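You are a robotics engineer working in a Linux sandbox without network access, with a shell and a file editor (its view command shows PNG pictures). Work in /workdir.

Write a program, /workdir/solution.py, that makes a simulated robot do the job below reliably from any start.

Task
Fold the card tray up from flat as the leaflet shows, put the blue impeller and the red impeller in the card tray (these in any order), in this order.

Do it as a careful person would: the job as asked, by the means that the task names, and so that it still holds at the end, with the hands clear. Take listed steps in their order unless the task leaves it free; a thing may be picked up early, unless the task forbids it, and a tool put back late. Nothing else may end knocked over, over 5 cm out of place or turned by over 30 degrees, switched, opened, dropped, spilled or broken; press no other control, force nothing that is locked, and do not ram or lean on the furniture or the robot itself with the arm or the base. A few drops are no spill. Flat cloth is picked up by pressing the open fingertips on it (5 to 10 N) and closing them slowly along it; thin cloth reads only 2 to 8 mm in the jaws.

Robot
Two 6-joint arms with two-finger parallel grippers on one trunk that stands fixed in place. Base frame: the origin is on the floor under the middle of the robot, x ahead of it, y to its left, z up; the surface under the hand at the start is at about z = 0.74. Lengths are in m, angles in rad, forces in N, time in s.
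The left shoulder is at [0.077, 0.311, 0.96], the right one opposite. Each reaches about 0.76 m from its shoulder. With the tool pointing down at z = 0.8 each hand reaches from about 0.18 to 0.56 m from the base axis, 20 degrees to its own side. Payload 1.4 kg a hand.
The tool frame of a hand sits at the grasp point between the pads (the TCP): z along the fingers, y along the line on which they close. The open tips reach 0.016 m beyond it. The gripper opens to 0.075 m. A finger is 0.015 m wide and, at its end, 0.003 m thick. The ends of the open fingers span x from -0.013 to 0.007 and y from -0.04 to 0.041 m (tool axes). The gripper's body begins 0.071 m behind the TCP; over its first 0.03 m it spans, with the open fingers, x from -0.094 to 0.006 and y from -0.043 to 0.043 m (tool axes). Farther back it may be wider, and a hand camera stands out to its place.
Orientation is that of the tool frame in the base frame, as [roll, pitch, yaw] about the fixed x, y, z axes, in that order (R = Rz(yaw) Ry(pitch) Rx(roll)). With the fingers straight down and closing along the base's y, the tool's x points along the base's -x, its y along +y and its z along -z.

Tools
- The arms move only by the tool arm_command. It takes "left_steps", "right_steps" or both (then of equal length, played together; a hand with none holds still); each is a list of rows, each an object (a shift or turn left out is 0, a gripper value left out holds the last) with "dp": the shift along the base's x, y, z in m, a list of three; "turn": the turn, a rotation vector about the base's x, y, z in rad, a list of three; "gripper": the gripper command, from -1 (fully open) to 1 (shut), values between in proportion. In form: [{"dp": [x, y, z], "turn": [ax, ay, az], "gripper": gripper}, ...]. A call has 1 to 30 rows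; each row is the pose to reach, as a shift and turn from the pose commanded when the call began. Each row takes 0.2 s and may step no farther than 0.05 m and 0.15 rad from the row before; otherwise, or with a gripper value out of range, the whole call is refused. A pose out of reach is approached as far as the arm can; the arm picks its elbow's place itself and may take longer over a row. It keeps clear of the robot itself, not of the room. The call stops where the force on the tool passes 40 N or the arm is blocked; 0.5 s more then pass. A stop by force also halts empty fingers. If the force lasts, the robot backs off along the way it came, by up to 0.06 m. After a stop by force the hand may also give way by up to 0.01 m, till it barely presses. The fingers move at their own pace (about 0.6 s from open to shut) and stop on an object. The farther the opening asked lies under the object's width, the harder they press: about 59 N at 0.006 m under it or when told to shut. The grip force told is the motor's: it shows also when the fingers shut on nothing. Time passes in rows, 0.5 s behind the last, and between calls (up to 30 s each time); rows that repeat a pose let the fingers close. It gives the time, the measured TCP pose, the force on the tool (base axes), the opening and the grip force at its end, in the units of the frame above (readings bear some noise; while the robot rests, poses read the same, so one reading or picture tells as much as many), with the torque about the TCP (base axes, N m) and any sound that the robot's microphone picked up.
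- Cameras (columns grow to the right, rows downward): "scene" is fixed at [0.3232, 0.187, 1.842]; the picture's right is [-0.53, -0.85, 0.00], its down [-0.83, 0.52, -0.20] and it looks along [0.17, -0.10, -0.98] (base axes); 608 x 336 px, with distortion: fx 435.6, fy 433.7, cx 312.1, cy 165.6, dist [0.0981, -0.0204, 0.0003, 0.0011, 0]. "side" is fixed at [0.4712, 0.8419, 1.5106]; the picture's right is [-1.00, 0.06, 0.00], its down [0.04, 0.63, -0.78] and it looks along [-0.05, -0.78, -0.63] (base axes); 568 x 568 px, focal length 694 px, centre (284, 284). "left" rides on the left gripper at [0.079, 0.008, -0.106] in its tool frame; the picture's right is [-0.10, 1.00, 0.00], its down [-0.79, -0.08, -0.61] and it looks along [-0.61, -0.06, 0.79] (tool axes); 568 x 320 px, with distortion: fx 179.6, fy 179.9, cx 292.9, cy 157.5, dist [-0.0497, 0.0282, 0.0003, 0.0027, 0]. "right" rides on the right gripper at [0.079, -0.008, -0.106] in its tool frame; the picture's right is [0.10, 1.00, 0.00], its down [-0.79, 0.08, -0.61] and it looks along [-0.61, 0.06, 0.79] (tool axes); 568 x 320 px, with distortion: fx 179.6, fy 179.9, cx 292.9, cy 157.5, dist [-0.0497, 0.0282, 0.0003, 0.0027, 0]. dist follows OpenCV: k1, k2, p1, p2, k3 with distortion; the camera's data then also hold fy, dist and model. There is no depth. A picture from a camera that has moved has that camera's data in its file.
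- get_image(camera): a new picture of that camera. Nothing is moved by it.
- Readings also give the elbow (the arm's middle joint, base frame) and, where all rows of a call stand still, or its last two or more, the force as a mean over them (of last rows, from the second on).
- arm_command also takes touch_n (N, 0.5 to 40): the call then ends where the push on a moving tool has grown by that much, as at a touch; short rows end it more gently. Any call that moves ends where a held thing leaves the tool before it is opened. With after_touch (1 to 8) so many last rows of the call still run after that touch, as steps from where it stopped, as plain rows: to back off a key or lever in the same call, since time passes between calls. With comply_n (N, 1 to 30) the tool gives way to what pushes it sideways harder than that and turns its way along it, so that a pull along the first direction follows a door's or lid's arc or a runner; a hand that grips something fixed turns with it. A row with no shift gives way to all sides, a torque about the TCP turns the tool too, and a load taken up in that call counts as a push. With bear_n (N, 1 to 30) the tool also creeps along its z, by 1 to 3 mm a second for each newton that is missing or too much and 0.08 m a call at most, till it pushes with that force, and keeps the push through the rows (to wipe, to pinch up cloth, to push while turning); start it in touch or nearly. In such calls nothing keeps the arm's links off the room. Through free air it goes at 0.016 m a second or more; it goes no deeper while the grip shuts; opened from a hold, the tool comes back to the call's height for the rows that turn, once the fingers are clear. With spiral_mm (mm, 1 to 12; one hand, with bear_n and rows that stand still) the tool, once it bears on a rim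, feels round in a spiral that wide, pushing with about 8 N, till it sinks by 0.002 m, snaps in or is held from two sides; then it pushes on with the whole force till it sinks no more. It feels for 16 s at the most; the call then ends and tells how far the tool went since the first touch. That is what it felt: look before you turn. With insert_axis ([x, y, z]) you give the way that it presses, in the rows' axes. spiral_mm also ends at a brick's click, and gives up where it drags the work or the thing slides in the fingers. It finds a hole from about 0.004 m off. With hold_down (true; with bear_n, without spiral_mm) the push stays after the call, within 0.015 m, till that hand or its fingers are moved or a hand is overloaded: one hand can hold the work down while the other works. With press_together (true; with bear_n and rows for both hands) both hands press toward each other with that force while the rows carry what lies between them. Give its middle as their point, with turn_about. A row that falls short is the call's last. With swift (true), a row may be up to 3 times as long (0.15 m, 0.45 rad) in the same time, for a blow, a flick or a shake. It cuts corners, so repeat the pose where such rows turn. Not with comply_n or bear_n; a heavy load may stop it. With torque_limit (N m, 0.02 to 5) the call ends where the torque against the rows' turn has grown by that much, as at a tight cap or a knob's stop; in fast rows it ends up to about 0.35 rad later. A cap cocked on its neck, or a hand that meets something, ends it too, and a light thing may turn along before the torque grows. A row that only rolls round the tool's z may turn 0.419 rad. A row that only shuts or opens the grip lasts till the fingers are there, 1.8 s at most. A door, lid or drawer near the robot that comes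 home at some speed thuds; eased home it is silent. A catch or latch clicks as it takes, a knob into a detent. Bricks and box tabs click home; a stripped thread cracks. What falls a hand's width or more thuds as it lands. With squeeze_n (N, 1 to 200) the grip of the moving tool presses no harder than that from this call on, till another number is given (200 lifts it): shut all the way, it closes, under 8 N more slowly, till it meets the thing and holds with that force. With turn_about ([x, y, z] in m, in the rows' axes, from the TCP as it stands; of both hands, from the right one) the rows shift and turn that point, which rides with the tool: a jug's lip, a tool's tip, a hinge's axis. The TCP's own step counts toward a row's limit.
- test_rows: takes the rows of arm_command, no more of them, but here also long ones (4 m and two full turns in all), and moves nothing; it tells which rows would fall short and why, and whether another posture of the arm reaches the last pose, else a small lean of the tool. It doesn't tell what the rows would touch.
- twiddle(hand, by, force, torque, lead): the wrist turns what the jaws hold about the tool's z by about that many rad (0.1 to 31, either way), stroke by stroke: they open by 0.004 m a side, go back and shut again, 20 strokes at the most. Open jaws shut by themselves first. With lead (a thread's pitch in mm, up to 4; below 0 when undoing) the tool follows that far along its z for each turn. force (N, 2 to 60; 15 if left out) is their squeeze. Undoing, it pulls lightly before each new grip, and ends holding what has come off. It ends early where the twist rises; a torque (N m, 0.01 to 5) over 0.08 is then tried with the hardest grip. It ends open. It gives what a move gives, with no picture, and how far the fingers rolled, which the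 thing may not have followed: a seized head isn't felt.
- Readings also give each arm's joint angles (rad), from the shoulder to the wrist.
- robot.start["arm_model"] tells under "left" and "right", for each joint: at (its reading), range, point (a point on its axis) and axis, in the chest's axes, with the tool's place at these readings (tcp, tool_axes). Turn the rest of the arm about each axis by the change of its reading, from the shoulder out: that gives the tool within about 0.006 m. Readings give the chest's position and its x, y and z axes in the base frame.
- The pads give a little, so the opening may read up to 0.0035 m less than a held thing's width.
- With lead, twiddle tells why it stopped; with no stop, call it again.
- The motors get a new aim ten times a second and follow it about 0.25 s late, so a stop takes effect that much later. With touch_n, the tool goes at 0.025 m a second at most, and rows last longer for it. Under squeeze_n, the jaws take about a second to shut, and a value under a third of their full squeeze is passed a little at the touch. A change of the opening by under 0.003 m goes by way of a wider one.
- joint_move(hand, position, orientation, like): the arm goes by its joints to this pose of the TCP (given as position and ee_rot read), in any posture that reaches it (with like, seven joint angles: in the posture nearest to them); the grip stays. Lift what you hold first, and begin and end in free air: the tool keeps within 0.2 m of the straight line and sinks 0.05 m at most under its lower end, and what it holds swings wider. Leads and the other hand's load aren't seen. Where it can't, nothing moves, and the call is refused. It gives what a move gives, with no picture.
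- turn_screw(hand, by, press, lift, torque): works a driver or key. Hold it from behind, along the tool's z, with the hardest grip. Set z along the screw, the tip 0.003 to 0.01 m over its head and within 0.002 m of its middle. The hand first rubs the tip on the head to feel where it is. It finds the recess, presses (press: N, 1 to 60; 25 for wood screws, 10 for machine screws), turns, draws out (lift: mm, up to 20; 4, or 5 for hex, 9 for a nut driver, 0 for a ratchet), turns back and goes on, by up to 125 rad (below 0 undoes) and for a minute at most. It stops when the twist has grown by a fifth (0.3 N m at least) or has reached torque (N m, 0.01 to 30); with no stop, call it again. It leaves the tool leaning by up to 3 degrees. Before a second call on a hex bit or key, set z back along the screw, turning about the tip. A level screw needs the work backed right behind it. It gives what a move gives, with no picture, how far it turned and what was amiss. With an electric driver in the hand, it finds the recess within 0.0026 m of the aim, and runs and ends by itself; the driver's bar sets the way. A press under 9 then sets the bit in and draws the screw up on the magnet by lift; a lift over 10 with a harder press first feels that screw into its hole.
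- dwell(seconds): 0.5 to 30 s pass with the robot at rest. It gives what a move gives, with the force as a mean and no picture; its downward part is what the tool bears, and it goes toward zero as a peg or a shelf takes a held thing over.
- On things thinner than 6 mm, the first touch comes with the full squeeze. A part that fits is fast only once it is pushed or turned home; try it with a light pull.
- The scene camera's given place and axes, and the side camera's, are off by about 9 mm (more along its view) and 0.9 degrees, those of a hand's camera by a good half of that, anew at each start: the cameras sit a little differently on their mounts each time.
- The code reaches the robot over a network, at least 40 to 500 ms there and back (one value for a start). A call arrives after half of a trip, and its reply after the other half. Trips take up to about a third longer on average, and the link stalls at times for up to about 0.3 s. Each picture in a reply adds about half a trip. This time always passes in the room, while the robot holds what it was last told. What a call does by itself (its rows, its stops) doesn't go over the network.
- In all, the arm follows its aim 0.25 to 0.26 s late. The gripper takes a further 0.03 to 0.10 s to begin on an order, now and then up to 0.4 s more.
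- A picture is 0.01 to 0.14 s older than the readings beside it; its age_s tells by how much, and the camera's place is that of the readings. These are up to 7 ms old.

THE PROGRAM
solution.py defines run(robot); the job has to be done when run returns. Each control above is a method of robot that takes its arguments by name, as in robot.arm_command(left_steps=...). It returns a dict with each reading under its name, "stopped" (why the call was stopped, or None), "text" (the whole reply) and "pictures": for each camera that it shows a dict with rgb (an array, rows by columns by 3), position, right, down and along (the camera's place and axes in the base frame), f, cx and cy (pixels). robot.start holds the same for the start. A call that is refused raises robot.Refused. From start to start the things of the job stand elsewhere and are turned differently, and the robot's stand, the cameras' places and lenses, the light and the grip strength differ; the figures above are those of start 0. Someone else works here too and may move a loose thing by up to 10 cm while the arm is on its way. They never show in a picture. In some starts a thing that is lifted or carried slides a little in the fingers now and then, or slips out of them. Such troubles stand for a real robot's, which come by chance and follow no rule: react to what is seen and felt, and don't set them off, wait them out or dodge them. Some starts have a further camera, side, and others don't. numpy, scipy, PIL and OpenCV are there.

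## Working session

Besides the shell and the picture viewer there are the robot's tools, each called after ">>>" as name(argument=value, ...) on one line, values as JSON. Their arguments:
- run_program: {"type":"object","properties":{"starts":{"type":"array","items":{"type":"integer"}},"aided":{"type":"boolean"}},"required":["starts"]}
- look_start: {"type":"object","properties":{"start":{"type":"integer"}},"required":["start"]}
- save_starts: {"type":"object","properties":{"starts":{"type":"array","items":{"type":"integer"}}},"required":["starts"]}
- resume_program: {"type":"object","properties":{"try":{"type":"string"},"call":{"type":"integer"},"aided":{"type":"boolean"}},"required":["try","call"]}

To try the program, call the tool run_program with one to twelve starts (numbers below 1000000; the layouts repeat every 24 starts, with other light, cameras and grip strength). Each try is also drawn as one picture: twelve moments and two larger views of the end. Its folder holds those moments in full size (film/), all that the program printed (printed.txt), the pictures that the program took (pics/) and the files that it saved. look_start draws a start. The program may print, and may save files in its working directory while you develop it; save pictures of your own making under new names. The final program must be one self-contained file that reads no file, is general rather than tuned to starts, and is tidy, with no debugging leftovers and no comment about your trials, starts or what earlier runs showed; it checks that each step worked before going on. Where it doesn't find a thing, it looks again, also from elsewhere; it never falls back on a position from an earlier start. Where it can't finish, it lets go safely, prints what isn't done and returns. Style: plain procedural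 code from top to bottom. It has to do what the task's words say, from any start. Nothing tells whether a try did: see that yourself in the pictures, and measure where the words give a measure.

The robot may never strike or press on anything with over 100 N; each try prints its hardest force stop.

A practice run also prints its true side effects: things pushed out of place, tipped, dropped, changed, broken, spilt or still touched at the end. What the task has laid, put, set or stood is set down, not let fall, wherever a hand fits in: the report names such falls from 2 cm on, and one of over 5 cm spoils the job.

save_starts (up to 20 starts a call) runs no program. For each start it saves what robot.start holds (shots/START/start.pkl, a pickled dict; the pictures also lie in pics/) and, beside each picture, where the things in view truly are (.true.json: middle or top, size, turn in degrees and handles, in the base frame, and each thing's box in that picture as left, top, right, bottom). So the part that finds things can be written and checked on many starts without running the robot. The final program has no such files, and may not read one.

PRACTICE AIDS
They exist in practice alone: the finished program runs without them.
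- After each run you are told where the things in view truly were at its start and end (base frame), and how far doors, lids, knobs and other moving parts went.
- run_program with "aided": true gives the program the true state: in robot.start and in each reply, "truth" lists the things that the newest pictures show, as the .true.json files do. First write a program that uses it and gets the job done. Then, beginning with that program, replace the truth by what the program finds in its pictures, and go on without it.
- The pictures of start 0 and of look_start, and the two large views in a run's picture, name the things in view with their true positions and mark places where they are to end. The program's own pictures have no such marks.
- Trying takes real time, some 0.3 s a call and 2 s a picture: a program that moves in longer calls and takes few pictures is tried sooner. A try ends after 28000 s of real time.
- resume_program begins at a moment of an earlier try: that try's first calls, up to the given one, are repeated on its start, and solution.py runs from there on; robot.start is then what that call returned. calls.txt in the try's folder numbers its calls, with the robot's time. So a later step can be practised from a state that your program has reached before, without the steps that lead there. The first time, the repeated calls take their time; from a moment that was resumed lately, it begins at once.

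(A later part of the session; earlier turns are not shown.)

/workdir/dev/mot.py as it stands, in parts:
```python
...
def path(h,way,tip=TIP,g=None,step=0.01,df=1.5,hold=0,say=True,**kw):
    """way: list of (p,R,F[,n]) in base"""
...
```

```bash
cd /workdir && cat runs/039_start3/printed.txt | head -30; grep -v "^   \|sight\|fly\|arms" runs/039_start3/trace.txt | cut -c1-150 | head -60
```

```text
nip 0 l1+1 n60 z2 r-2.7 0/63/7 0/52/0
push 0 l1+1 n55 z2 r-1.0 0/65/13 0/50/0
nip 15 l1+1 n62 z4 r-2.5 0/62/4 10/58/10
push 15 l1+1 n54 z3 r-1.2 0/65/12 0/49/0
nip 27 l1+1 n63 z4 r-2.4 0/61/5 10/57/8
push 27 l1+1 n57 z3 r-0.7 0/63/13 1/50/0
nip 0 r3+1 n58 z7 r-2.8 0/63/5 10/61/6
push 0 r3+1 n52 z8 r-2.6 0/65/5 0/50/0
nip 15 r3+1 n58 z9 r-2.6 0/63/10 10/58/10
push 15 r3+1 n54 z10 r-2.4 0/61/10 10/60/8
nip 27 r3+1 n62 z11 r-2.7 0/60/8 9/54/7
push 27 r3+1 n53 z12 r-2.4 0/62/10 10/62/6
push 15 r3+1 n52 z10 r-2.5 0/63/7 23/60/8 17/48/0 17/75/0
nip 15 r3+1 n60 z10 r-2.9 17/60/3 38/53/10 65/51/6 31/75/0
nip 15 r1-1 n63 z13 r-1.8 0/63/8 21/59/8 17/48/0 17/75/0
push 15 r1-1 n52 z13 r-1.4 17/68/6 42/60/7 65/51/10 31/75/0
t 245 0 {}
#5 t5 survey [ 0.582 -0.26   2.374] {'blue': array([ 0.328, -0.402,  0.74 ]), 'red': array([0.661, 0.325, 0.74 ])} [0. 0. 0. 0. 0. 0.] [0. 0. 0. 0. 0.
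#33 t57 survey [ 0.582 -0.236  2.374] {'blue': array([ 0.336, -0.386,  0.74 ]), 'red': array([0.641, 0.338, 0.74 ])} [-0.001  0.009 -0.019 -0.005  0.0
#35 t64 LOOK @423,4,46.5 W 0/0 E0 0/0 E2 0/0 F0 0/0/0 F2 0/0/0 | true @434,-7,45.2 W 0/0 E0 0/0 E2 0/0 F0 0/0/0 F2 0/0/0
#36 t67 l move to [ 0 80  2] err [-4  2 -2] F [  1   0 -17] gap 74.5/0 @434,-7,45.2 W 0/0 E0 0/0 E2 0/0 F0 0/0/0 F2 0/0/0
#37 t68 l move to [ 0 83  2] err [-4  2 -1] F [  1   0 -17] gap 63.0/7 @432,-5,45.2 W 0/0 E0 0/0 E2 0/0 F0 0/0/0 F2 0/0/0
#38 t70 l move to [ 0 60  3] err [-3 -3 -2] F [  0  -3 -15] gap 51.8/0 @432,-6,45.2 W 0/0 E0 0/0 E2 0/0 F0 0/0/0 F2 0/0/0
#39 t72 l move to [ 0 60 28] err [0 0 1] F [ 0  0 -1] gap 74.9/0 @429,-2,45.0 W 0/0 E0 0/0 E2 0/0 F0 0/0/0 F2 0/0/0
#41 t73 LOOK @417,9,46.6 W 0/0 E0 0/0 E2 0/0 F0 0/0/0 F2 0/0/0 | true @429,-2,45.0 W 0/0 E0 0/0 E2 0/0 F0 0/0/0 F2 0/0/0
#42 t77 l move to [ 0 72  2] err [-2 11 -1] F [  1  -3 -19] gap 71.7/0 @429,-2,45.0 W 0/0 E0 0/0 E2 0/0 F0 0/0/0 F2 0/0/0
#43 t78 l move to [ 0 73  2] err [-2  7 -1] F [  1  -3 -19] gap 65.1/13 @428,-2,45.0 W 0/0 E0 0/0 E2 0/0 F0 0/0/0 F2 0/0/0
#44 t80 l move to [ 0 55  3] err [-2 -7 -2] F [  0  -2 -15] gap 49.7/0 @427,-1,44.8 W 0/0 E0 0/0 E2 0/0 F0 0/0/0 F2 0/0/0
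#45 t82 l move to [ 0 55 28] err [0 1 0] F [0 0 0] gap 74.9/0 @425,2,44.8 W 0/0 E0 0/0 E2 0/0 F0 0/0/0 F2 0/0/0
#47 t84 LOOK @412,13,46.3 W 0/0 E0 0/0 E2 0/0 F0 0/0/0 F2 0/0/0 | true @425,2,44.8 W 0/0 E0 0/0 E2 0/0 F0 0/0/0 F2 0/0/0
#48 t86 l move to [ 0 80  2] err [-3  5 -1] F [  0   0 -15] gap 74.5/0 @425,2,44.8 W 0/0 E0 0/0 E2 0/0 F0 0/0/0 F2 0/0/0
#49 t88 l move to [ 0 83  2] err [-2  3  1] F [  0   0 -16] gap 61.9/4 @422,5,44.8 W 0/0 E0 0/0 E2 0/0 F0 0/0/0 F2 0/0/0
#50 t89 l move to [ 0 62  3] err [-3  1 -1] F [  0  -3 -15] gap 58.1/10 @422,5,44.8 W 10/0 E0 0/0 E2 0/0 F0 0/0/0 F2 0/0/0
#51 t91 l move to [ 0 62 28] err [0 0 1] F [0 0 1] gap 74.9/0 @421,6,44.6 W 0/0 E0 0/0 E2 0/0 F0 0/0/0 F2 0/0/0
#53 t92 LOOK @407,16,46.1 W 0/0 E0 0/0 E2 0/0 F0 0/0/0 F2 0/0/0 | true @421,6,44.6 W 0/0 E0 0/0 E2 0/0 F0 0/0/0 F2 0/0/0
#54 t96 l move to [ 0 72  2] err [-2 10  0] F [  0  -3 -19] gap 71.4/0 @421,6,44.6 W 0/0 E0 0/0 E2 0/0 F0 0/0/0 F2 0/0/0
#55 t98 l move to [ 0 73  2] err [-2  7  0] F [  0  -3 -17] gap 64.8/12 @421,6,44.8 W 0/0 E0 0/0 E2 0/0 F0 0/0/0 F2 0/0/0
#56 t99 l move to [ 0 54  3] err [-1 -6 -1] F [  0  -2 -15] gap 49.3/0 @420,7,44.8 W 0/0 E0 0/0 E2 0/0 F0 0/0/0 F2 0/0/0
#57 t102 l move to [ 0 54 28] err [-1  1  0] F [0 0 0] gap 74.5/0 @417,10,44.6 W 0/0 E0 0/0 E2 0/0 F0 0/0/0 F2 0/0/0
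#59 t103 LOOK @404,21,46.0 W 0/0 E0 0/0 E2 0/0 F0 0/0/0 F2 0/0/0 | true @417,10,44.6 W 0/0 E0 0/0 E2 0/0 F0 0/0/0 F2 0/0/0
#60 t106 l move to [ 0 80  2] err [-1  2  1] F [  0   0 -16] gap 74.2/0 @417,10,44.6 W 0/0 E0 0/0 E2 0/0 F0 0/0/0 F2 0/0/0
#61 t107 l move to [ 0 83  2] err [-1  4  1] F [  0   0 -18] gap 61.2/5 @413,13,44.4 W 0/0 E0 0/0 E2 0/0 F0 0/0/0 F2 0/0/0
#62 t108 l move to [ 0 63  3] err [-2  1  0] F [  0  -3 -17] gap 57.0/8 @414,13,44.4 W 10/0 E0 0/0 E2 0/0 F0 0/0/0 F2 0/0/0
#63 t110 l move to [ 0 63 28] err [0 0 1] F [0 0 0] gap 74.9/0 @416,10,44.4 W 0/0 E0 0/0 E2 0/0 F0 0/0/0 F2 0/0/0
#65 t112 LOOK @402,21,45.6 W 0/0 E0 0/0 E2 0/0 F0 0/0/0 F2 0/0/0 | true @416,10,44.4 W 0/0 E0 0/0 E2 0/0 F0 0/0/0 F2 0/0/0
#66 t115 l move to [ 0 72  2] err [-1 12  2] F [  0  -3 -18] gap 71.7/0 @416,10,44.4 W 0/0 E0 0/0 E2 0/0 F0 0/0/0 F2 0/0/0
#67 t117 l move to [ 0 73  2] err [-1  8  1] F [  0  -3 -18] gap 62.6/13 @416,11,44.6 W 0/0 E0 0/0 E2 0/0 F0 0/0/0 F2 0/0/0
#68 t119 l move to [ 0 57  3] err [ 1 -5  0] F [  0  -3 -16] gap 50.0/0 @415,11,44.4 W 1/0 E0 0/0 E2 0/0 F0 0/0/0 F2 0/0/0
#69 t121 l move to [ 0 57 28] err [-1  1 -1] F [0 0 0] gap 74.9/0 @413,14,44.6 W 0/0 E0 0/0 E2 0/0 F0 0/0/0 F2 0/0/0
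#72 t130 LOOK @398,22,46.4 W 0/0 E0 0/0 E2 0/0 F0 0/0/0 F2 0/0/0 | true @413,14,44.6 W 0/0 E0 0/0 E2 0/0 F0 0/0/0 F2 0/0/0
#73 t133 r move to [-45 -80   2] err [-1  1  4] F [  0   0 -17] gap 74.5/0 @413,14,44.6 W 0/0 E0 0/0 E2 0/0 F0 0/0/0 F2 0/0/0
#74 t134 r move to [-45 -83   2] err [-1  0  4] F [  0   0 -17] gap 63.0/5 @416,11,44.8 W 0/0 E0 0/0 E2 0/0 F0 0/0/0 F2 0/0/0
#75 t136 r move to [-45 -58   3] err [0 3 6] F [  0   2 -18] gap 60.9/6 @416,11,44.8 W 0/10 E0 0/0 E2 0/0 F0 0/0/0 F2 0/0/0
#76 t138 r move to [-45 -58  28] err [-1 -1  1] F [0 0 0] gap 74.5/0 @415,13,44.8 W 0/0 E0 0/0 E2 0/0 F0 0/0/0 F2 0/0/0
#78 t139 LOOK @399,21,46.5 W 0/0 E0 0/0 E2 0/0 F0 0/0/0 F2 0/0/0 | true @415,13,44.8 W 0/0 E0 0/0 E2 0/0 F0 0/0/0 F2 0/0/0
#79 t143 r move to [-45 -72   2] err [ 1 -6  5] F [  0   3 -16] gap 71.4/0 @415,13,44.8 W 0/0 E0 0/0 E2 0/0 F0 0/0/0 F2 0/0/0
#80 t145 r move to [-45 -73   2] err [ 1 -4  5] F [  0   2 -16] gap 65.1/5 @416,12,45.0 W 0/0 E0 0/0 E2 0/0 F0 0/0/0 F2 0/0/0
#81 t146 r move to [-45 -52   3] err [2 6 5] F [  0   2 -16] gap 49.7/0 @416,12,44.8 W 0/0 E0 0/0 E2 0/0 F0 0/0/0 F2 0/0/0
#82 t149 r move to [-45 -52  28] err [-2  1 -3] F [0 0 0] gap 74.9/0 @417,10,44.8 W 0/0 E0 0/0 E2 0/0 F0 0/0/0 F2 0/0/0
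#84 t150 LOOK @406,22,46.7 W 0/0 E0 0/0 E2 0/0 F0 0/0/0 F2 0/0/0 | true @417,10,44.8 W 0/0 E0 0/0 E2 0/0 F0 0/0/0 F2 0/0/0
#85 t153 r move to [  0 -80   2] err [-3  2  6] F [  1   0 -18] gap 74.5/0 @417,10,44.8 W 0/0 E0 0/0 E2 0/0 F0 0/0/0 F2 0/0/0
#86 t154 r move to [  0 -83   2] err [-3  0  6] F [  1   0 -19] gap 63.0/10 @420,8,45.0 W 0/0 E0 0/0 E2 0/0 F0 0/0/0 F2 0/0/0
#87 t156 r move to [  0 -58   3] err [0 3 8] F [  0   3 -18] gap 58.4/10 @419,8,45.0 W 0/10 E0 0/0 E2 0/0 F0 0/0/0 F2 0/0/0
#88 t158 r move to [  0 -58  28] err [-2  1  0] F [ 1  0 -1] gap 74.9/0 @415,13,45.0 W 0/0 E0 0/1 E2 0/0 F0 0/0/0 F2 1/0/0
#90 t159 LOOK @403,24,46.6 W 0/0 E0 0/1 E2 0/0 F0 0/0/0 F2 1/0/0 | true @415,13,45.0 W 0/0 E0 0/1 E2 0/0 F0 0/0/0 F2 1/0/0
#91 t163 r move to [  0 -72   2] err [ 2 -7  7] F [  0   3 -17] gap 72.1/0 @415,13,45.0 W 0/0 E0 0/1 E2 0/0 F0 0/0/0 F2 1/0/0
#92 t165 r move to [  0 -73   2] err [ 2 -4  7] F [  0   2 -17] gap 60.9/10 @416,12,45.0 W 0/0 E0 0/1 E2 0/0 F0 0/0/0 F2 0/0/0
#93 t166 r move to [  0 -54   3] err [3 1 8] F [  0   3 -17] gap 60.5/8 @416,12,45.0 W 0/10 E0 0/1 E2 0/0 F0 0/0/0 F2 0/0/0
#94 t168 r move to [  0 -54  28] err [1 0 1] F [ 0  0 -1] gap 74.9/0 @408,20,45.0 W 0/0 E0 0/1 E2 0/0 F0 0/0/0 F2 0/0/0
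#96 t169 LOOK @398,30,46.2 W 0/0 E0 0/1 E2 0/0 F0 0/0/0 F2 0/0/0 | true @408,20,45.0 W 0/0 E0 0/1 E2 0/0 F0 0/0/0 F2 0/0/0
#97 t172 r move to [  0 -80   2] err [0 1 8] F [  1   0 -18] gap 74.5/0 @408,20,45.0 W 0/0 E0 0/1 E2 0/0 F0 0/0/0 F2 0/0/0
#98 t174 r move to [  0 -83   2] err [-1 -2  7] F [  2   0 -20] gap 59.5/8 @412,16,44.8 W 0/0 E0 0/1 E2 0/0 F0 0/0/0 F2 0/0/0
#99 t175 r move to [  0 -62   3] err [0 3 9] F [  2   2 -21] gap 54.2/7 @412,16,44.8 W 0/9 E0 0/1 E2 0/0 F0 0/0/0 F2 0/0/0
#100 t178 r move to [  0 -62  28] err [-1 -1  1] F [ 0  0 -1] gap 74.9/0 @410,19,44.6 W 0/0 E0 0/1 E2 0/0 F0 0/0/0 F2 0/0/0
#102 t179 LOOK @400,31,46.4 W 0/0 E0 0/1 E2 0/0 F0 0/0/0 F2 0/0/0 | true @410,19,44.6 W 0/0 E0 0/1 E2 0/0 F0 0/0/0 F2 0/0/0
#103 t183 r move to [  0 -72   2] err [ 1 -5  8] F [  1   3 -19] gap 72.1/0 @410,19,44.6 W 0/0 E0 0/1 E2 0/0 F0 0/0/0 F2 0/0/0
#104 t184 r move to [  0 -73   2] err [ 1 -4  8] F [  1   2 -19] gap 62.3/10 @411,18,44.8 W 0/0 E0 0/1 E2 0/0 F0 0/0/0 F2 0/0/0
```

```bash
cd /workdir && grep -v "^   \|sight\|arms" runs/037_start5/trace.txt | cut -c1-190 | head -90
```

```text
#1 t1 fly left @419,-32,30.0 W ?/? E0 ?/? E2 0/? F0 ?/?/? F2 ?/0/0
#2 t1 survey [ 0.678 -0.084  2.635] {'blue': array([ 0.527, -0.336,  0.74 ]), 'red': array([0.671, 0.316, 0.74 ])} [0. 0. 0. 0. 0. 0.] [0. 0. 0. 0. 0. 0.]
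#3 t7 fly left @419,-32,29.8 W 0/0 E0 0/0 E2 0/0 F0 0/0/0 F2 0/0/0
#5 t10 fly left @419,-32,29.8 W 0/0 E0 0/0 E2 0/0 F0 0/0/0 F2 0/0/0
#7 t12 fly left @419,-32,29.8 W 0/0 E0 0/0 E2 0/0 F0 0/0/0 F2 0/0/0
#9 t14 fly left @419,-32,29.8 W 0/0 E0 0/0 E2 0/0 F0 0/0/0 F2 0/0/0
#11 t18 fly left @419,-32,29.8 W 0/0 E0 0/0 E2 0/0 F0 0/0/0 F2 0/0/0
#13 t20 fly left @419,-32,29.8 W 0/0 E0 0/0 E2 0/0 F0 0/0/0 F2 0/0/0
#15 t25 fly left @419,-32,30.0 W ?/? E0 ?/? E2 0/? F0 ?/?/? F2 ?/0/0
#16 t29 fly right @419,-32,29.8 W 0/0 E0 0/0 E2 0/0 F0 0/0/0 F2 0/0/0
#18 t32 fly right @419,-32,29.8 W 0/0 E0 0/0 E2 0/0 F0 0/0/0 F2 0/0/0
#20 t33 fly right @419,-32,29.8 W 0/0 E0 0/0 E2 0/0 F0 0/0/0 F2 0/0/0
#22 t36 fly right @419,-32,29.8 W 0/0 E0 0/0 E2 0/0 F0 0/0/0 F2 0/0/0
#24 t41 fly right @419,-32,29.8 W 0/0 E0 0/0 E2 0/0 F0 0/0/0 F2 0/0/0
#26 t43 fly right @419,-32,29.8 W 0/0 E0 0/0 E2 0/0 F0 0/0/0 F2 0/0/0
#28 t47 fly right @419,-32,30.0 W ?/? E0 ?/? E2 0/? F0 ?/?/? F2 ?/0/0
#30 t47 survey [ 0.662 -0.1    2.635] {'blue': array([ 0.507, -0.349,  0.74 ]), 'red': array([0.658, 0.301, 0.74 ])} [-0.01  -0.014 -0.001  0.002  0.003 -0.01 ] [ 0.    -0.011 -0.005  0.004 
#30 t47 ==== STEP ('up', 3)
#31 t52 fly right @419,-32,29.8 W 0/0 E0 0/0 E2 0/0 F0 0/0/0 F2 0/0/0
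#34 t52 LOOK @411,-35,29.4 W 0/0 E0 0/0 E2 0/0 F0 0/0/0 F2 0/0/0 | true @419,-32,29.8 W 0/0 E0 0/0 E2 0/0 F0 0/0/0 F2 0/0/0
#35 t55 r move to [  0 -54  16] err [-2 -1 -2] F [0 0 0] gap 75.0/0 @419,-32,29.8 W 0/0 E0 0/0 E2 0/0 F0 0/0/0 F2 0/0/0
#36 t56 r move to [  0 -73   2] err [-3 -1  0] F [  0   0 -20] gap 74.7/0 @419,-32,29.6 W 0/0 E0 0/0 E2 0/0 F0 0/0/0 F2 0/0/0
#37 t58 r move to [  0 -71   2] err [-3 -1  0] F [  0   0 -20] gap 62.6/6 @421,-35,29.6 W 0/0 E0 0/0 E2 0/0 F0 0/0/0 F2 0/0/0
#38 t61 r move to [  0 -54   3] err [-2 -2 -2] F [  0   0 -22] gap 46.8/0 @421,-35,29.6 W 0/10 E0 0/0 E2 0/0 F0 0/0/0 F2 0/0/0
#39 t63 r move to [  0 -54  28] err [-2  0 -2] F [0 0 1] gap 75.0/0 @420,-33,29.3 W 0/10 E0 0/0 E2 0/0 F0 0/0/0 F2 0/0/0
#40 t64 r move to [  0 -80 110] err [-2 -1 -2] F [0 0 1] gap 75.0/0 @420,-33,29.3 W 0/10 E0 0/0 E2 0/0 F0 0/0/0 F2 0/0/0
#43 t64 LOOK @411,-36,29.2 W 0/10 E0 0/0 E2 0/0 F0 0/0/0 F2 0/0/0 | true @420,-33,29.3 W 0/10 E0 0/0 E2 0/0 F0 0/0/0 F2 0/0/0
#43 t64 impeller red (array([0.658, 0.301, 0.74 ]), np.float64(0.7468879668049793))
#43 t64 ==== -> False
#43 t64 ==== STEP ('up', 3)
#44 t66 r move to [  0 -54  26] err [-1  0 -2] F [0 0 1] gap 75.0/0 @420,-33,29.3 W 0/10 E0 0/0 E2 0/0 F0 0/0/0 F2 0/0/0
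#45 t68 r move to [  0 -54   3] err [-1  2  0] F [  0   0 -20] gap 71.9/1 @420,-33,29.3 W 0/10 E0 0/0 E2 0/0 F0 0/0/0 F2 0/0/0
#46 t70 r move to [  0 -54   3] err [-2  2  0] F [  0   0 -21] gap 64.2/10 @420,-34,29.2 W 0/10 E0 0/0 E2 0/0 F0 0/0/0 F2 0/0/0
#47 t73 r move to [  0 -54   3] err [ 0 -1  0] F [  0   0 -21] gap 53.0/13 @419,-33,29.3 W 0/46 E0 0/0 E2 0/0 F0 0/0/0 F2 0/0/0
#48 t75 r move to [  0 -54  28] err [-2  1 -3] F [0 0 0] gap 75.0/0 @419,-33,29.3 W 0/18 E0 0/0 E2 0/0 F0 0/0/0 F2 0/0/0
#49 t76 r move to [  0 -80 110] err [-2  0 -3] F [0 0 1] gap 75.0/0 @419,-33,29.3 W 0/18 E0 0/0 E2 0/0 F0 0/0/0 F2 0/0/0
#52 t76 LOOK @411,-35,29.1 W 0/18 E0 0/0 E2 0/0 F0 0/0/0 F2 0/0/0 | true @419,-33,29.3 W 0/18 E0 0/0 E2 0/0 F0 0/0/0 F2 0/0/0
#52 t76 impeller red (array([0.658, 0.301, 0.74 ]), np.float64(0.7458333333333333))
#52 t76 ==== -> False
#52 t76 ==== STEP ('up', 3)
#53 t78 r move to [   0 -137   39] err [-2  0 -2] F [0 0 1] gap 44.0/0 @419,-33,29.3 W 0/18 E0 0/0 E2 0/0 F0 0/0/0 F2 0/0/0
#54 t79 r move to [   0 -115   19] err [-2  1 -4] F [0 0 2] gap 44.0/0 @419,-33,29.3 W 0/18 E0 0/0 E2 0/0 F0 0/0/0 F2 0/0/0
#55 t82 r move to [  0 -87  53] err [-3  7 -1] F [ 0 -1 -6] gap 2.5/51 @412,-24,30.0 W 0/60 E0 0/0 E2 0/0 F0 0/0/0 F2 0/0/0
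#56 t83 r move to [  0 -61   1] err [-3 10  2] F [ 1 -1 -8] gap 2.2/51 @412,-24,30.2 W 0/78 E0 0/0 E2 0/0 F0 0/0/0 F2 0/0/0
#57 t86 r move to [  0 -61   1] err [-3  1 -3] F [0 0 0] gap 50.2/0 @409,-17,29.6 W 0/37 E0 0/0 E2 0/0 F0 0/0/0 F2 0/0/0
#58 t87 r move to [  0 -80 110] err [-3  0 -3] F [0 0 1] gap 75.0/0 @409,-17,29.6 W 0/37 E0 0/0 E2 0/0 F0 0/0/0 F2 0/0/0
#61 t87 LOOK @400,-19,29.4 W 0/37 E0 0/0 E2 0/0 F0 0/0/0 F2 0/0/0 | true @409,-17,29.6 W 0/37 E0 0/0 E2 0/0 F0 0/0/0 F2 0/0/0
#61 t87 impeller red (array([0.658, 0.301, 0.74 ]), np.float64(0.7458333333333333))
#61 t87 ==== -> True
#61 t87 ==== STEP ('wall', 3)
#61 t87 best_pose Stance(hand='right', side=3, face=1, pitch=15, t=0) [400. -19.  29.] 20
#61 t87 best_pose Stance(hand='right', side=3, face=1, pitch=15, t=0) [400. -19.  29.] 20
#62 t90 r move to [   0 -126   74] err [-1 -1 -3] F [0 0 1] gap 53.0/0 @409,-17,29.6 W 0/37 E0 0/0 E2 0/0 F0 0/0/0 F2 0/0/0
#63 t91 r move to [   0 -107   36] err [-2 -1 -4] F [0 0 1] gap 53.0/0 @409,-17,29.6 W 0/37 E0 0/0 E2 0/0 F0 0/0/0 F2 0/0/0
#64 t94 r move to [  0 -75  58] err [ 0  0 -6] F [-1  0 -4] gap 2.2/46 @412,-18,29.3 W 0/77 E0 0/0 E2 0/0 F0 0/0/0 F2 0/0/0
#65 t95 r move to [  0 -62   1] err [-1  3 -1] F [ 0 -1  1] gap 2.2/46 @409,-14,29.6 W 2/77 E0 0/0 E2 0/0 F0 0/0/0 F2 0/0/0
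#66 t98 r move to [  0 -62   1] err [-1  4  4] F [ 1  1 -4] gap 2.8/49 @407,-10,28.3 W 2/142 E0 0/-8 E2 -8/0 F0 0/0/0 F2 0/0/0
#68 t106 r move to [  0 -62   1] err [-1  1 -2] F [0 0 1] gap 2.2/46 @409,-14,29.6 W 1/89 E0 0/-8 E2 -8/0 F0 0/0/0 F2 0/0/0
#69 t107 r move to [  0 -62   1] err [-2  0 -2] F [-1  0  2] gap 50.2/0 @409,-15,29.6 W 1/84 E0 0/-8 E2 -8/0 F0 0/0/0 F2 0/0/0
#70 t109 r move to [  0 -80 110] err [ 1  0 -3] F [0 0 0] gap 75.0/0 @409,-15,29.6 W 1/84 E0 0/-8 E2 -8/0 F0 0/0/0 F2 0/0/0
#73 t109 LOOK @402,-16,28.9 W 1/84 E0 0/-8 E2 -8/0 F0 0/0/0 F2 0/0/0 | true @409,-15,29.6 W 1/84 E0 0/-8 E2 -8/0 F0 0/0/0 F2 0/0/0
#73 t109 ==== -> True
#73 t109 ==== STEP ('up', 1)
#74 t111 fly right @409,-15,29.6 W 1/84 E0 0/-8 E2 -8/0 F0 0/0/0 F2 0/0/0
#77 t111 LOOK @402,-15,29.1 W 1/84 E0 0/-8 E2 -8/0 F0 0/0/0 F2 0/0/0 | true @409,-15,29.6 W 1/84 E0 0/-8 E2 -8/0 F0 0/0/0 F2 0/0/0
#77 t111 impeller red (array([0.658, 0.301, 0.74 ]), np.float64(0.7468879668049793))
#78 t113 r move to [ 0 55 17] err [ 0 -1 -2] F [0 0 1] gap 75.0/0 @409,-15,29.6 W 1/84 E0 0/-8 E2 -8/0 F0 0/0/0 F2 0/0/0
#79 t114 r move to [ 0 73  2] err [-3  2  3] F [  1   0 -21] gap 74.7/0 @409,-15,29.6 W 1/84 E0 0/-8 E2 -8/0 F0 0/0/0 F2 0/0/0
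#80 t116 r move to [ 0 71  2] err [-3  4  3] F [  0  -1 -19] gap 66.7/7 @407,-12,29.6 W 1/84 E0 0/-8 E2 -8/0 F0 0/0/0 F2 0/0/0
#81 t119 r move to [ 0 55  3] err [-4 -2 -1] F [  0   0 -20] gap 50.5/0 @407,-12,29.3 W 11/84 E0 0/-8 E2 -8/0 F0 0/0/0 F2 0/0/0
#82 t121 r move to [ 0 55 28] err [-4 -1  1] F [0 0 0] gap 74.4/0 @407,-12,29.6 W 11/84 E0 0/-8 E2 -8/0 F0 0/0/0 F2 0/0/0
#83 t122 r move to [  0  80 110] err [ 0 -1  0] F [0 0 0] gap 74.4/0 @407,-12,29.6 W 11/84 E0 0/-8 E2 -8/0 F0 0/0/0 F2 0/0/0
#86 t122 LOOK @403,-13,29.0 W 11/84 E0 0/-8 E2 -8/0 F0 0/0/0 F2 0/0/0 | true @407,-12,29.6 W 11/84 E0 0/-8 E2 -8/0 F0 0/0/0 F2 0/0/0
#86 t122 impeller red (array([0.658, 0.301, 0.74 ]), np.float64(0.7458333333333333))
#86 t122 ==== -> False
#86 t122 ==== STEP ('up', 1)
#87 t124 r move to [ 0 54 27] err [ 0  1 -1] F [0 0 0] gap 74.4/0 @407,-12,29.6 W 11/84 E0 0/-8 E2 -8/0 F0 0/0/0 F2 0/0/0
#88 t126 r move to [ 0 54  3] err [-1  3  2] F [  0   0 -21] gap 74.7/1 @407,-12,29.6 W 11/84 E0 0/-8 E2 -8/0 F0 0/0/0 F2 0/0/0
#89 t127 r move to [ 0 54  3] err [0 2 3] F [  0   0 -20] gap 64.8/9 @406,-11,29.6 W 11/84 E0 0/-8 E2 -8/0 F0 0/0/0 F2 0/0/0
#90 t130 r move to [ 0 54  3] err [-2  5  0] F [ -1  -1 -18] gap 53.3/11 @407,-12,29.4 W 46/84 E0 0/-8 E2 -8/0 F0 0/0/0 F2 0/0/0
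#91 t132 r move to [ 0 54 28] err [-2  0  0] F [0 0 0] gap 75.0/0 @407,-14,29.6 W 18/84 E0 0/-8 E2 -8/0 F0 0/0/0 F2 0/0/0
#92 t133 r move to [  0  80 110] err [-2 -2  2] F [0 0 0] gap 75.0/0 @407,-14,29.6 W 18/84 E0 0/-8 E2 -8/0 F0 0/0/0 F2 0/0/0
#95 t133 LOOK @403,-14,29.0 W 18/84 E0 0/-8 E2 -8/0 F0 0/0/0 F2 0/0/0 | true @407,-14,29.6 W 18/84 E0 0/-8 E2 -8/0 F0 0/0/0 F2 0/0/0
#95 t133 ==== -> False
#95 t133 ==== STEP ('up', 1)
#96 t135 r move to [  0 137  38] err [-2 -2 -1] F [0 0 1] gap 44.0/0 @407,-14,29.6 W 18/84 E0 0/-8 E2 -8/0 F0 0/0/0 F2 0/0/0
#97 t137 r move to [  0 115  18] err [ 0  2 -1] F [0 0 0] gap 44.0/0 @407,-14,29.6 W 18/84 E0 0/-8 E2 -8/0 F0 0/0/0 F2 0/0/0
#98 t139 r move to [ 0 87 53] err [-4 -1 -5] F [ 0  0 -5] gap 3.7/51 @414,-37,28.3 W 39/84 E0 0/-8 E2 -8/0 F0 0/0/0 F2 0/0/0
#99 t141 r move to [ 0 61  1] err [-5  0  0] F [ 0  0 -8] gap 3.7/51 @414,-37,28.3 W 55/84 E0 0/-8 E2 -8/0 F0 0/0/0 F2 0/0/0
#100 t143 r move to [ 0 61  1] err [-2 -2  1] F [ 0  0 -1] gap 49.6/0 @419,-45,28.3 W 24/84 E0 0/-8 E2 -8/0 F0 0/0/0 F2 0/0/0
```

```bash
cd /workdir && for d in runs/03[6-9]_*; do echo $d; python3 - "$d" <<'E'
import re,sys
o={'l':[],'r':[]}
import os
f=sys.argv[1]+'/trace.txt'
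if os.path.exists(f):
    for l in open(f):
        m=re.match(r'#\d+ t\d+ ([lr]) \w+ to \[([^\]]*)\] err \[([^\]]*)\] F \[([^\]]*)\]',l)
        if m:
            to,err,F=[[int(x) for x in m.group(i).split()] for i in (2,3,4)]
            if F[2]<-12 and to[2]<4 and float(re.search(r'gap ([\d.]+)',l).group(1))>70: o[m.group(1)].append(err[2]+to[2]-2)
print(o)
E
done; grep -A2 "arms" runs/039_start3/trace.txt | tail -3;  grep -A2 "arms" runs/038_start3/trace.txt | tail -3; grep sight runs/039_start3/trace.txt
```

```text
runs/036_start15
{'l': [], 'r': []}
runs/036_start16
{'l': [], 'r': []}
runs/037_start12
{'l': [3, -4, -4, -4], 'r': []}
runs/037_start16
{'l': [4, -1, -1], 'r': []}
runs/037_start3
{'l': [], 'r': [7, 7, 7, 8, 7, 9, 6, 5, 6, 5, 9, 10, 10, 9, 10, 9, 9, 8]}
runs/037_start5
{'l': [], 'r': [0, 1, 3, 3]}
runs/038_start10
{'l': [3, 2, 3, 7, 6, 7, 5, 2, 3, 2, 3, 3], 'r': []}
runs/038_start17
{'l': [4, 4, 4, 4, 3, 4, 4, 4], 'r': [2, -1, 0]}
runs/038_start3
{'l': [-2, -3, -2, 0, -1, -2, -1, -3, -1, -2, 1, -1], 'r': []}
runs/039_start17
{'l': [2, 2, 3, 3, 4, 4], 'r': [-3, -1, -1, 0, 0, 1, 1, -1, 2, 1]}
runs/039_start3
{'l': [-2, -1, -1, 0, 1, 2], 'r': [4, 5, 6, 7, 8, 8, 7, 6, 10, 10]}
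runs/039_start8
{'l': [], 'r': [1, 1, 3, 3, 5, 5, -1, 0, 0, 1, 2, 3, 3, 2, 1, 4, 3]}
#32 t57 arms @422,4,46.8 W 0/0 E0 0/0 E2 0/0 F0 0/0/0 F2 0/0/0 true @434,-7,45.0 W ?/? 
    [ 1.6  0.3  0.4  2.4 -0.1 -1.3  0.7  0.3  0.1 -0.3  1.   0.7 -0.2 -0.   0.1 -0. ] 
    [ 0.3 -0.7  0.3  0.6  0.8 -0.8 -0.7 -0.4  0.5  1.9 -1.4 -3.   0.2 -1.2  0.5 -0. ]
#32 t57 arms @422,5,46.8 W 0/0 E0 0/0 E2 0/0 F0 0/0/0 F2 0/0/0 true @434,-7,45.0 W ?/? 
    [ 1.6  0.3  0.5  2.3 -0.1 -1.3  0.7  0.3  0.2 -0.3  1.   0.6 -0.1 -0.   0.1  0. ] 
    [ 0.3 -1.   0.3  0.8  0.8 -0.6 -0.7 -0.5  0.5  1.5 -0.9 -2.4  0.1 -1.1  0.3 -0.1]
#7 t11 sight left True
#9 t14 sight left True
#11 t16 sight left True
#13 t19 sight left True
#15 t23 sight left True
#17 t25 sight left True
#20 t34 sight right True
#22 t37 sight right True
#24 t40 sight right True
#26 t42 sight right True
#28 t47 sight right True
#30 t52 sight right True
```

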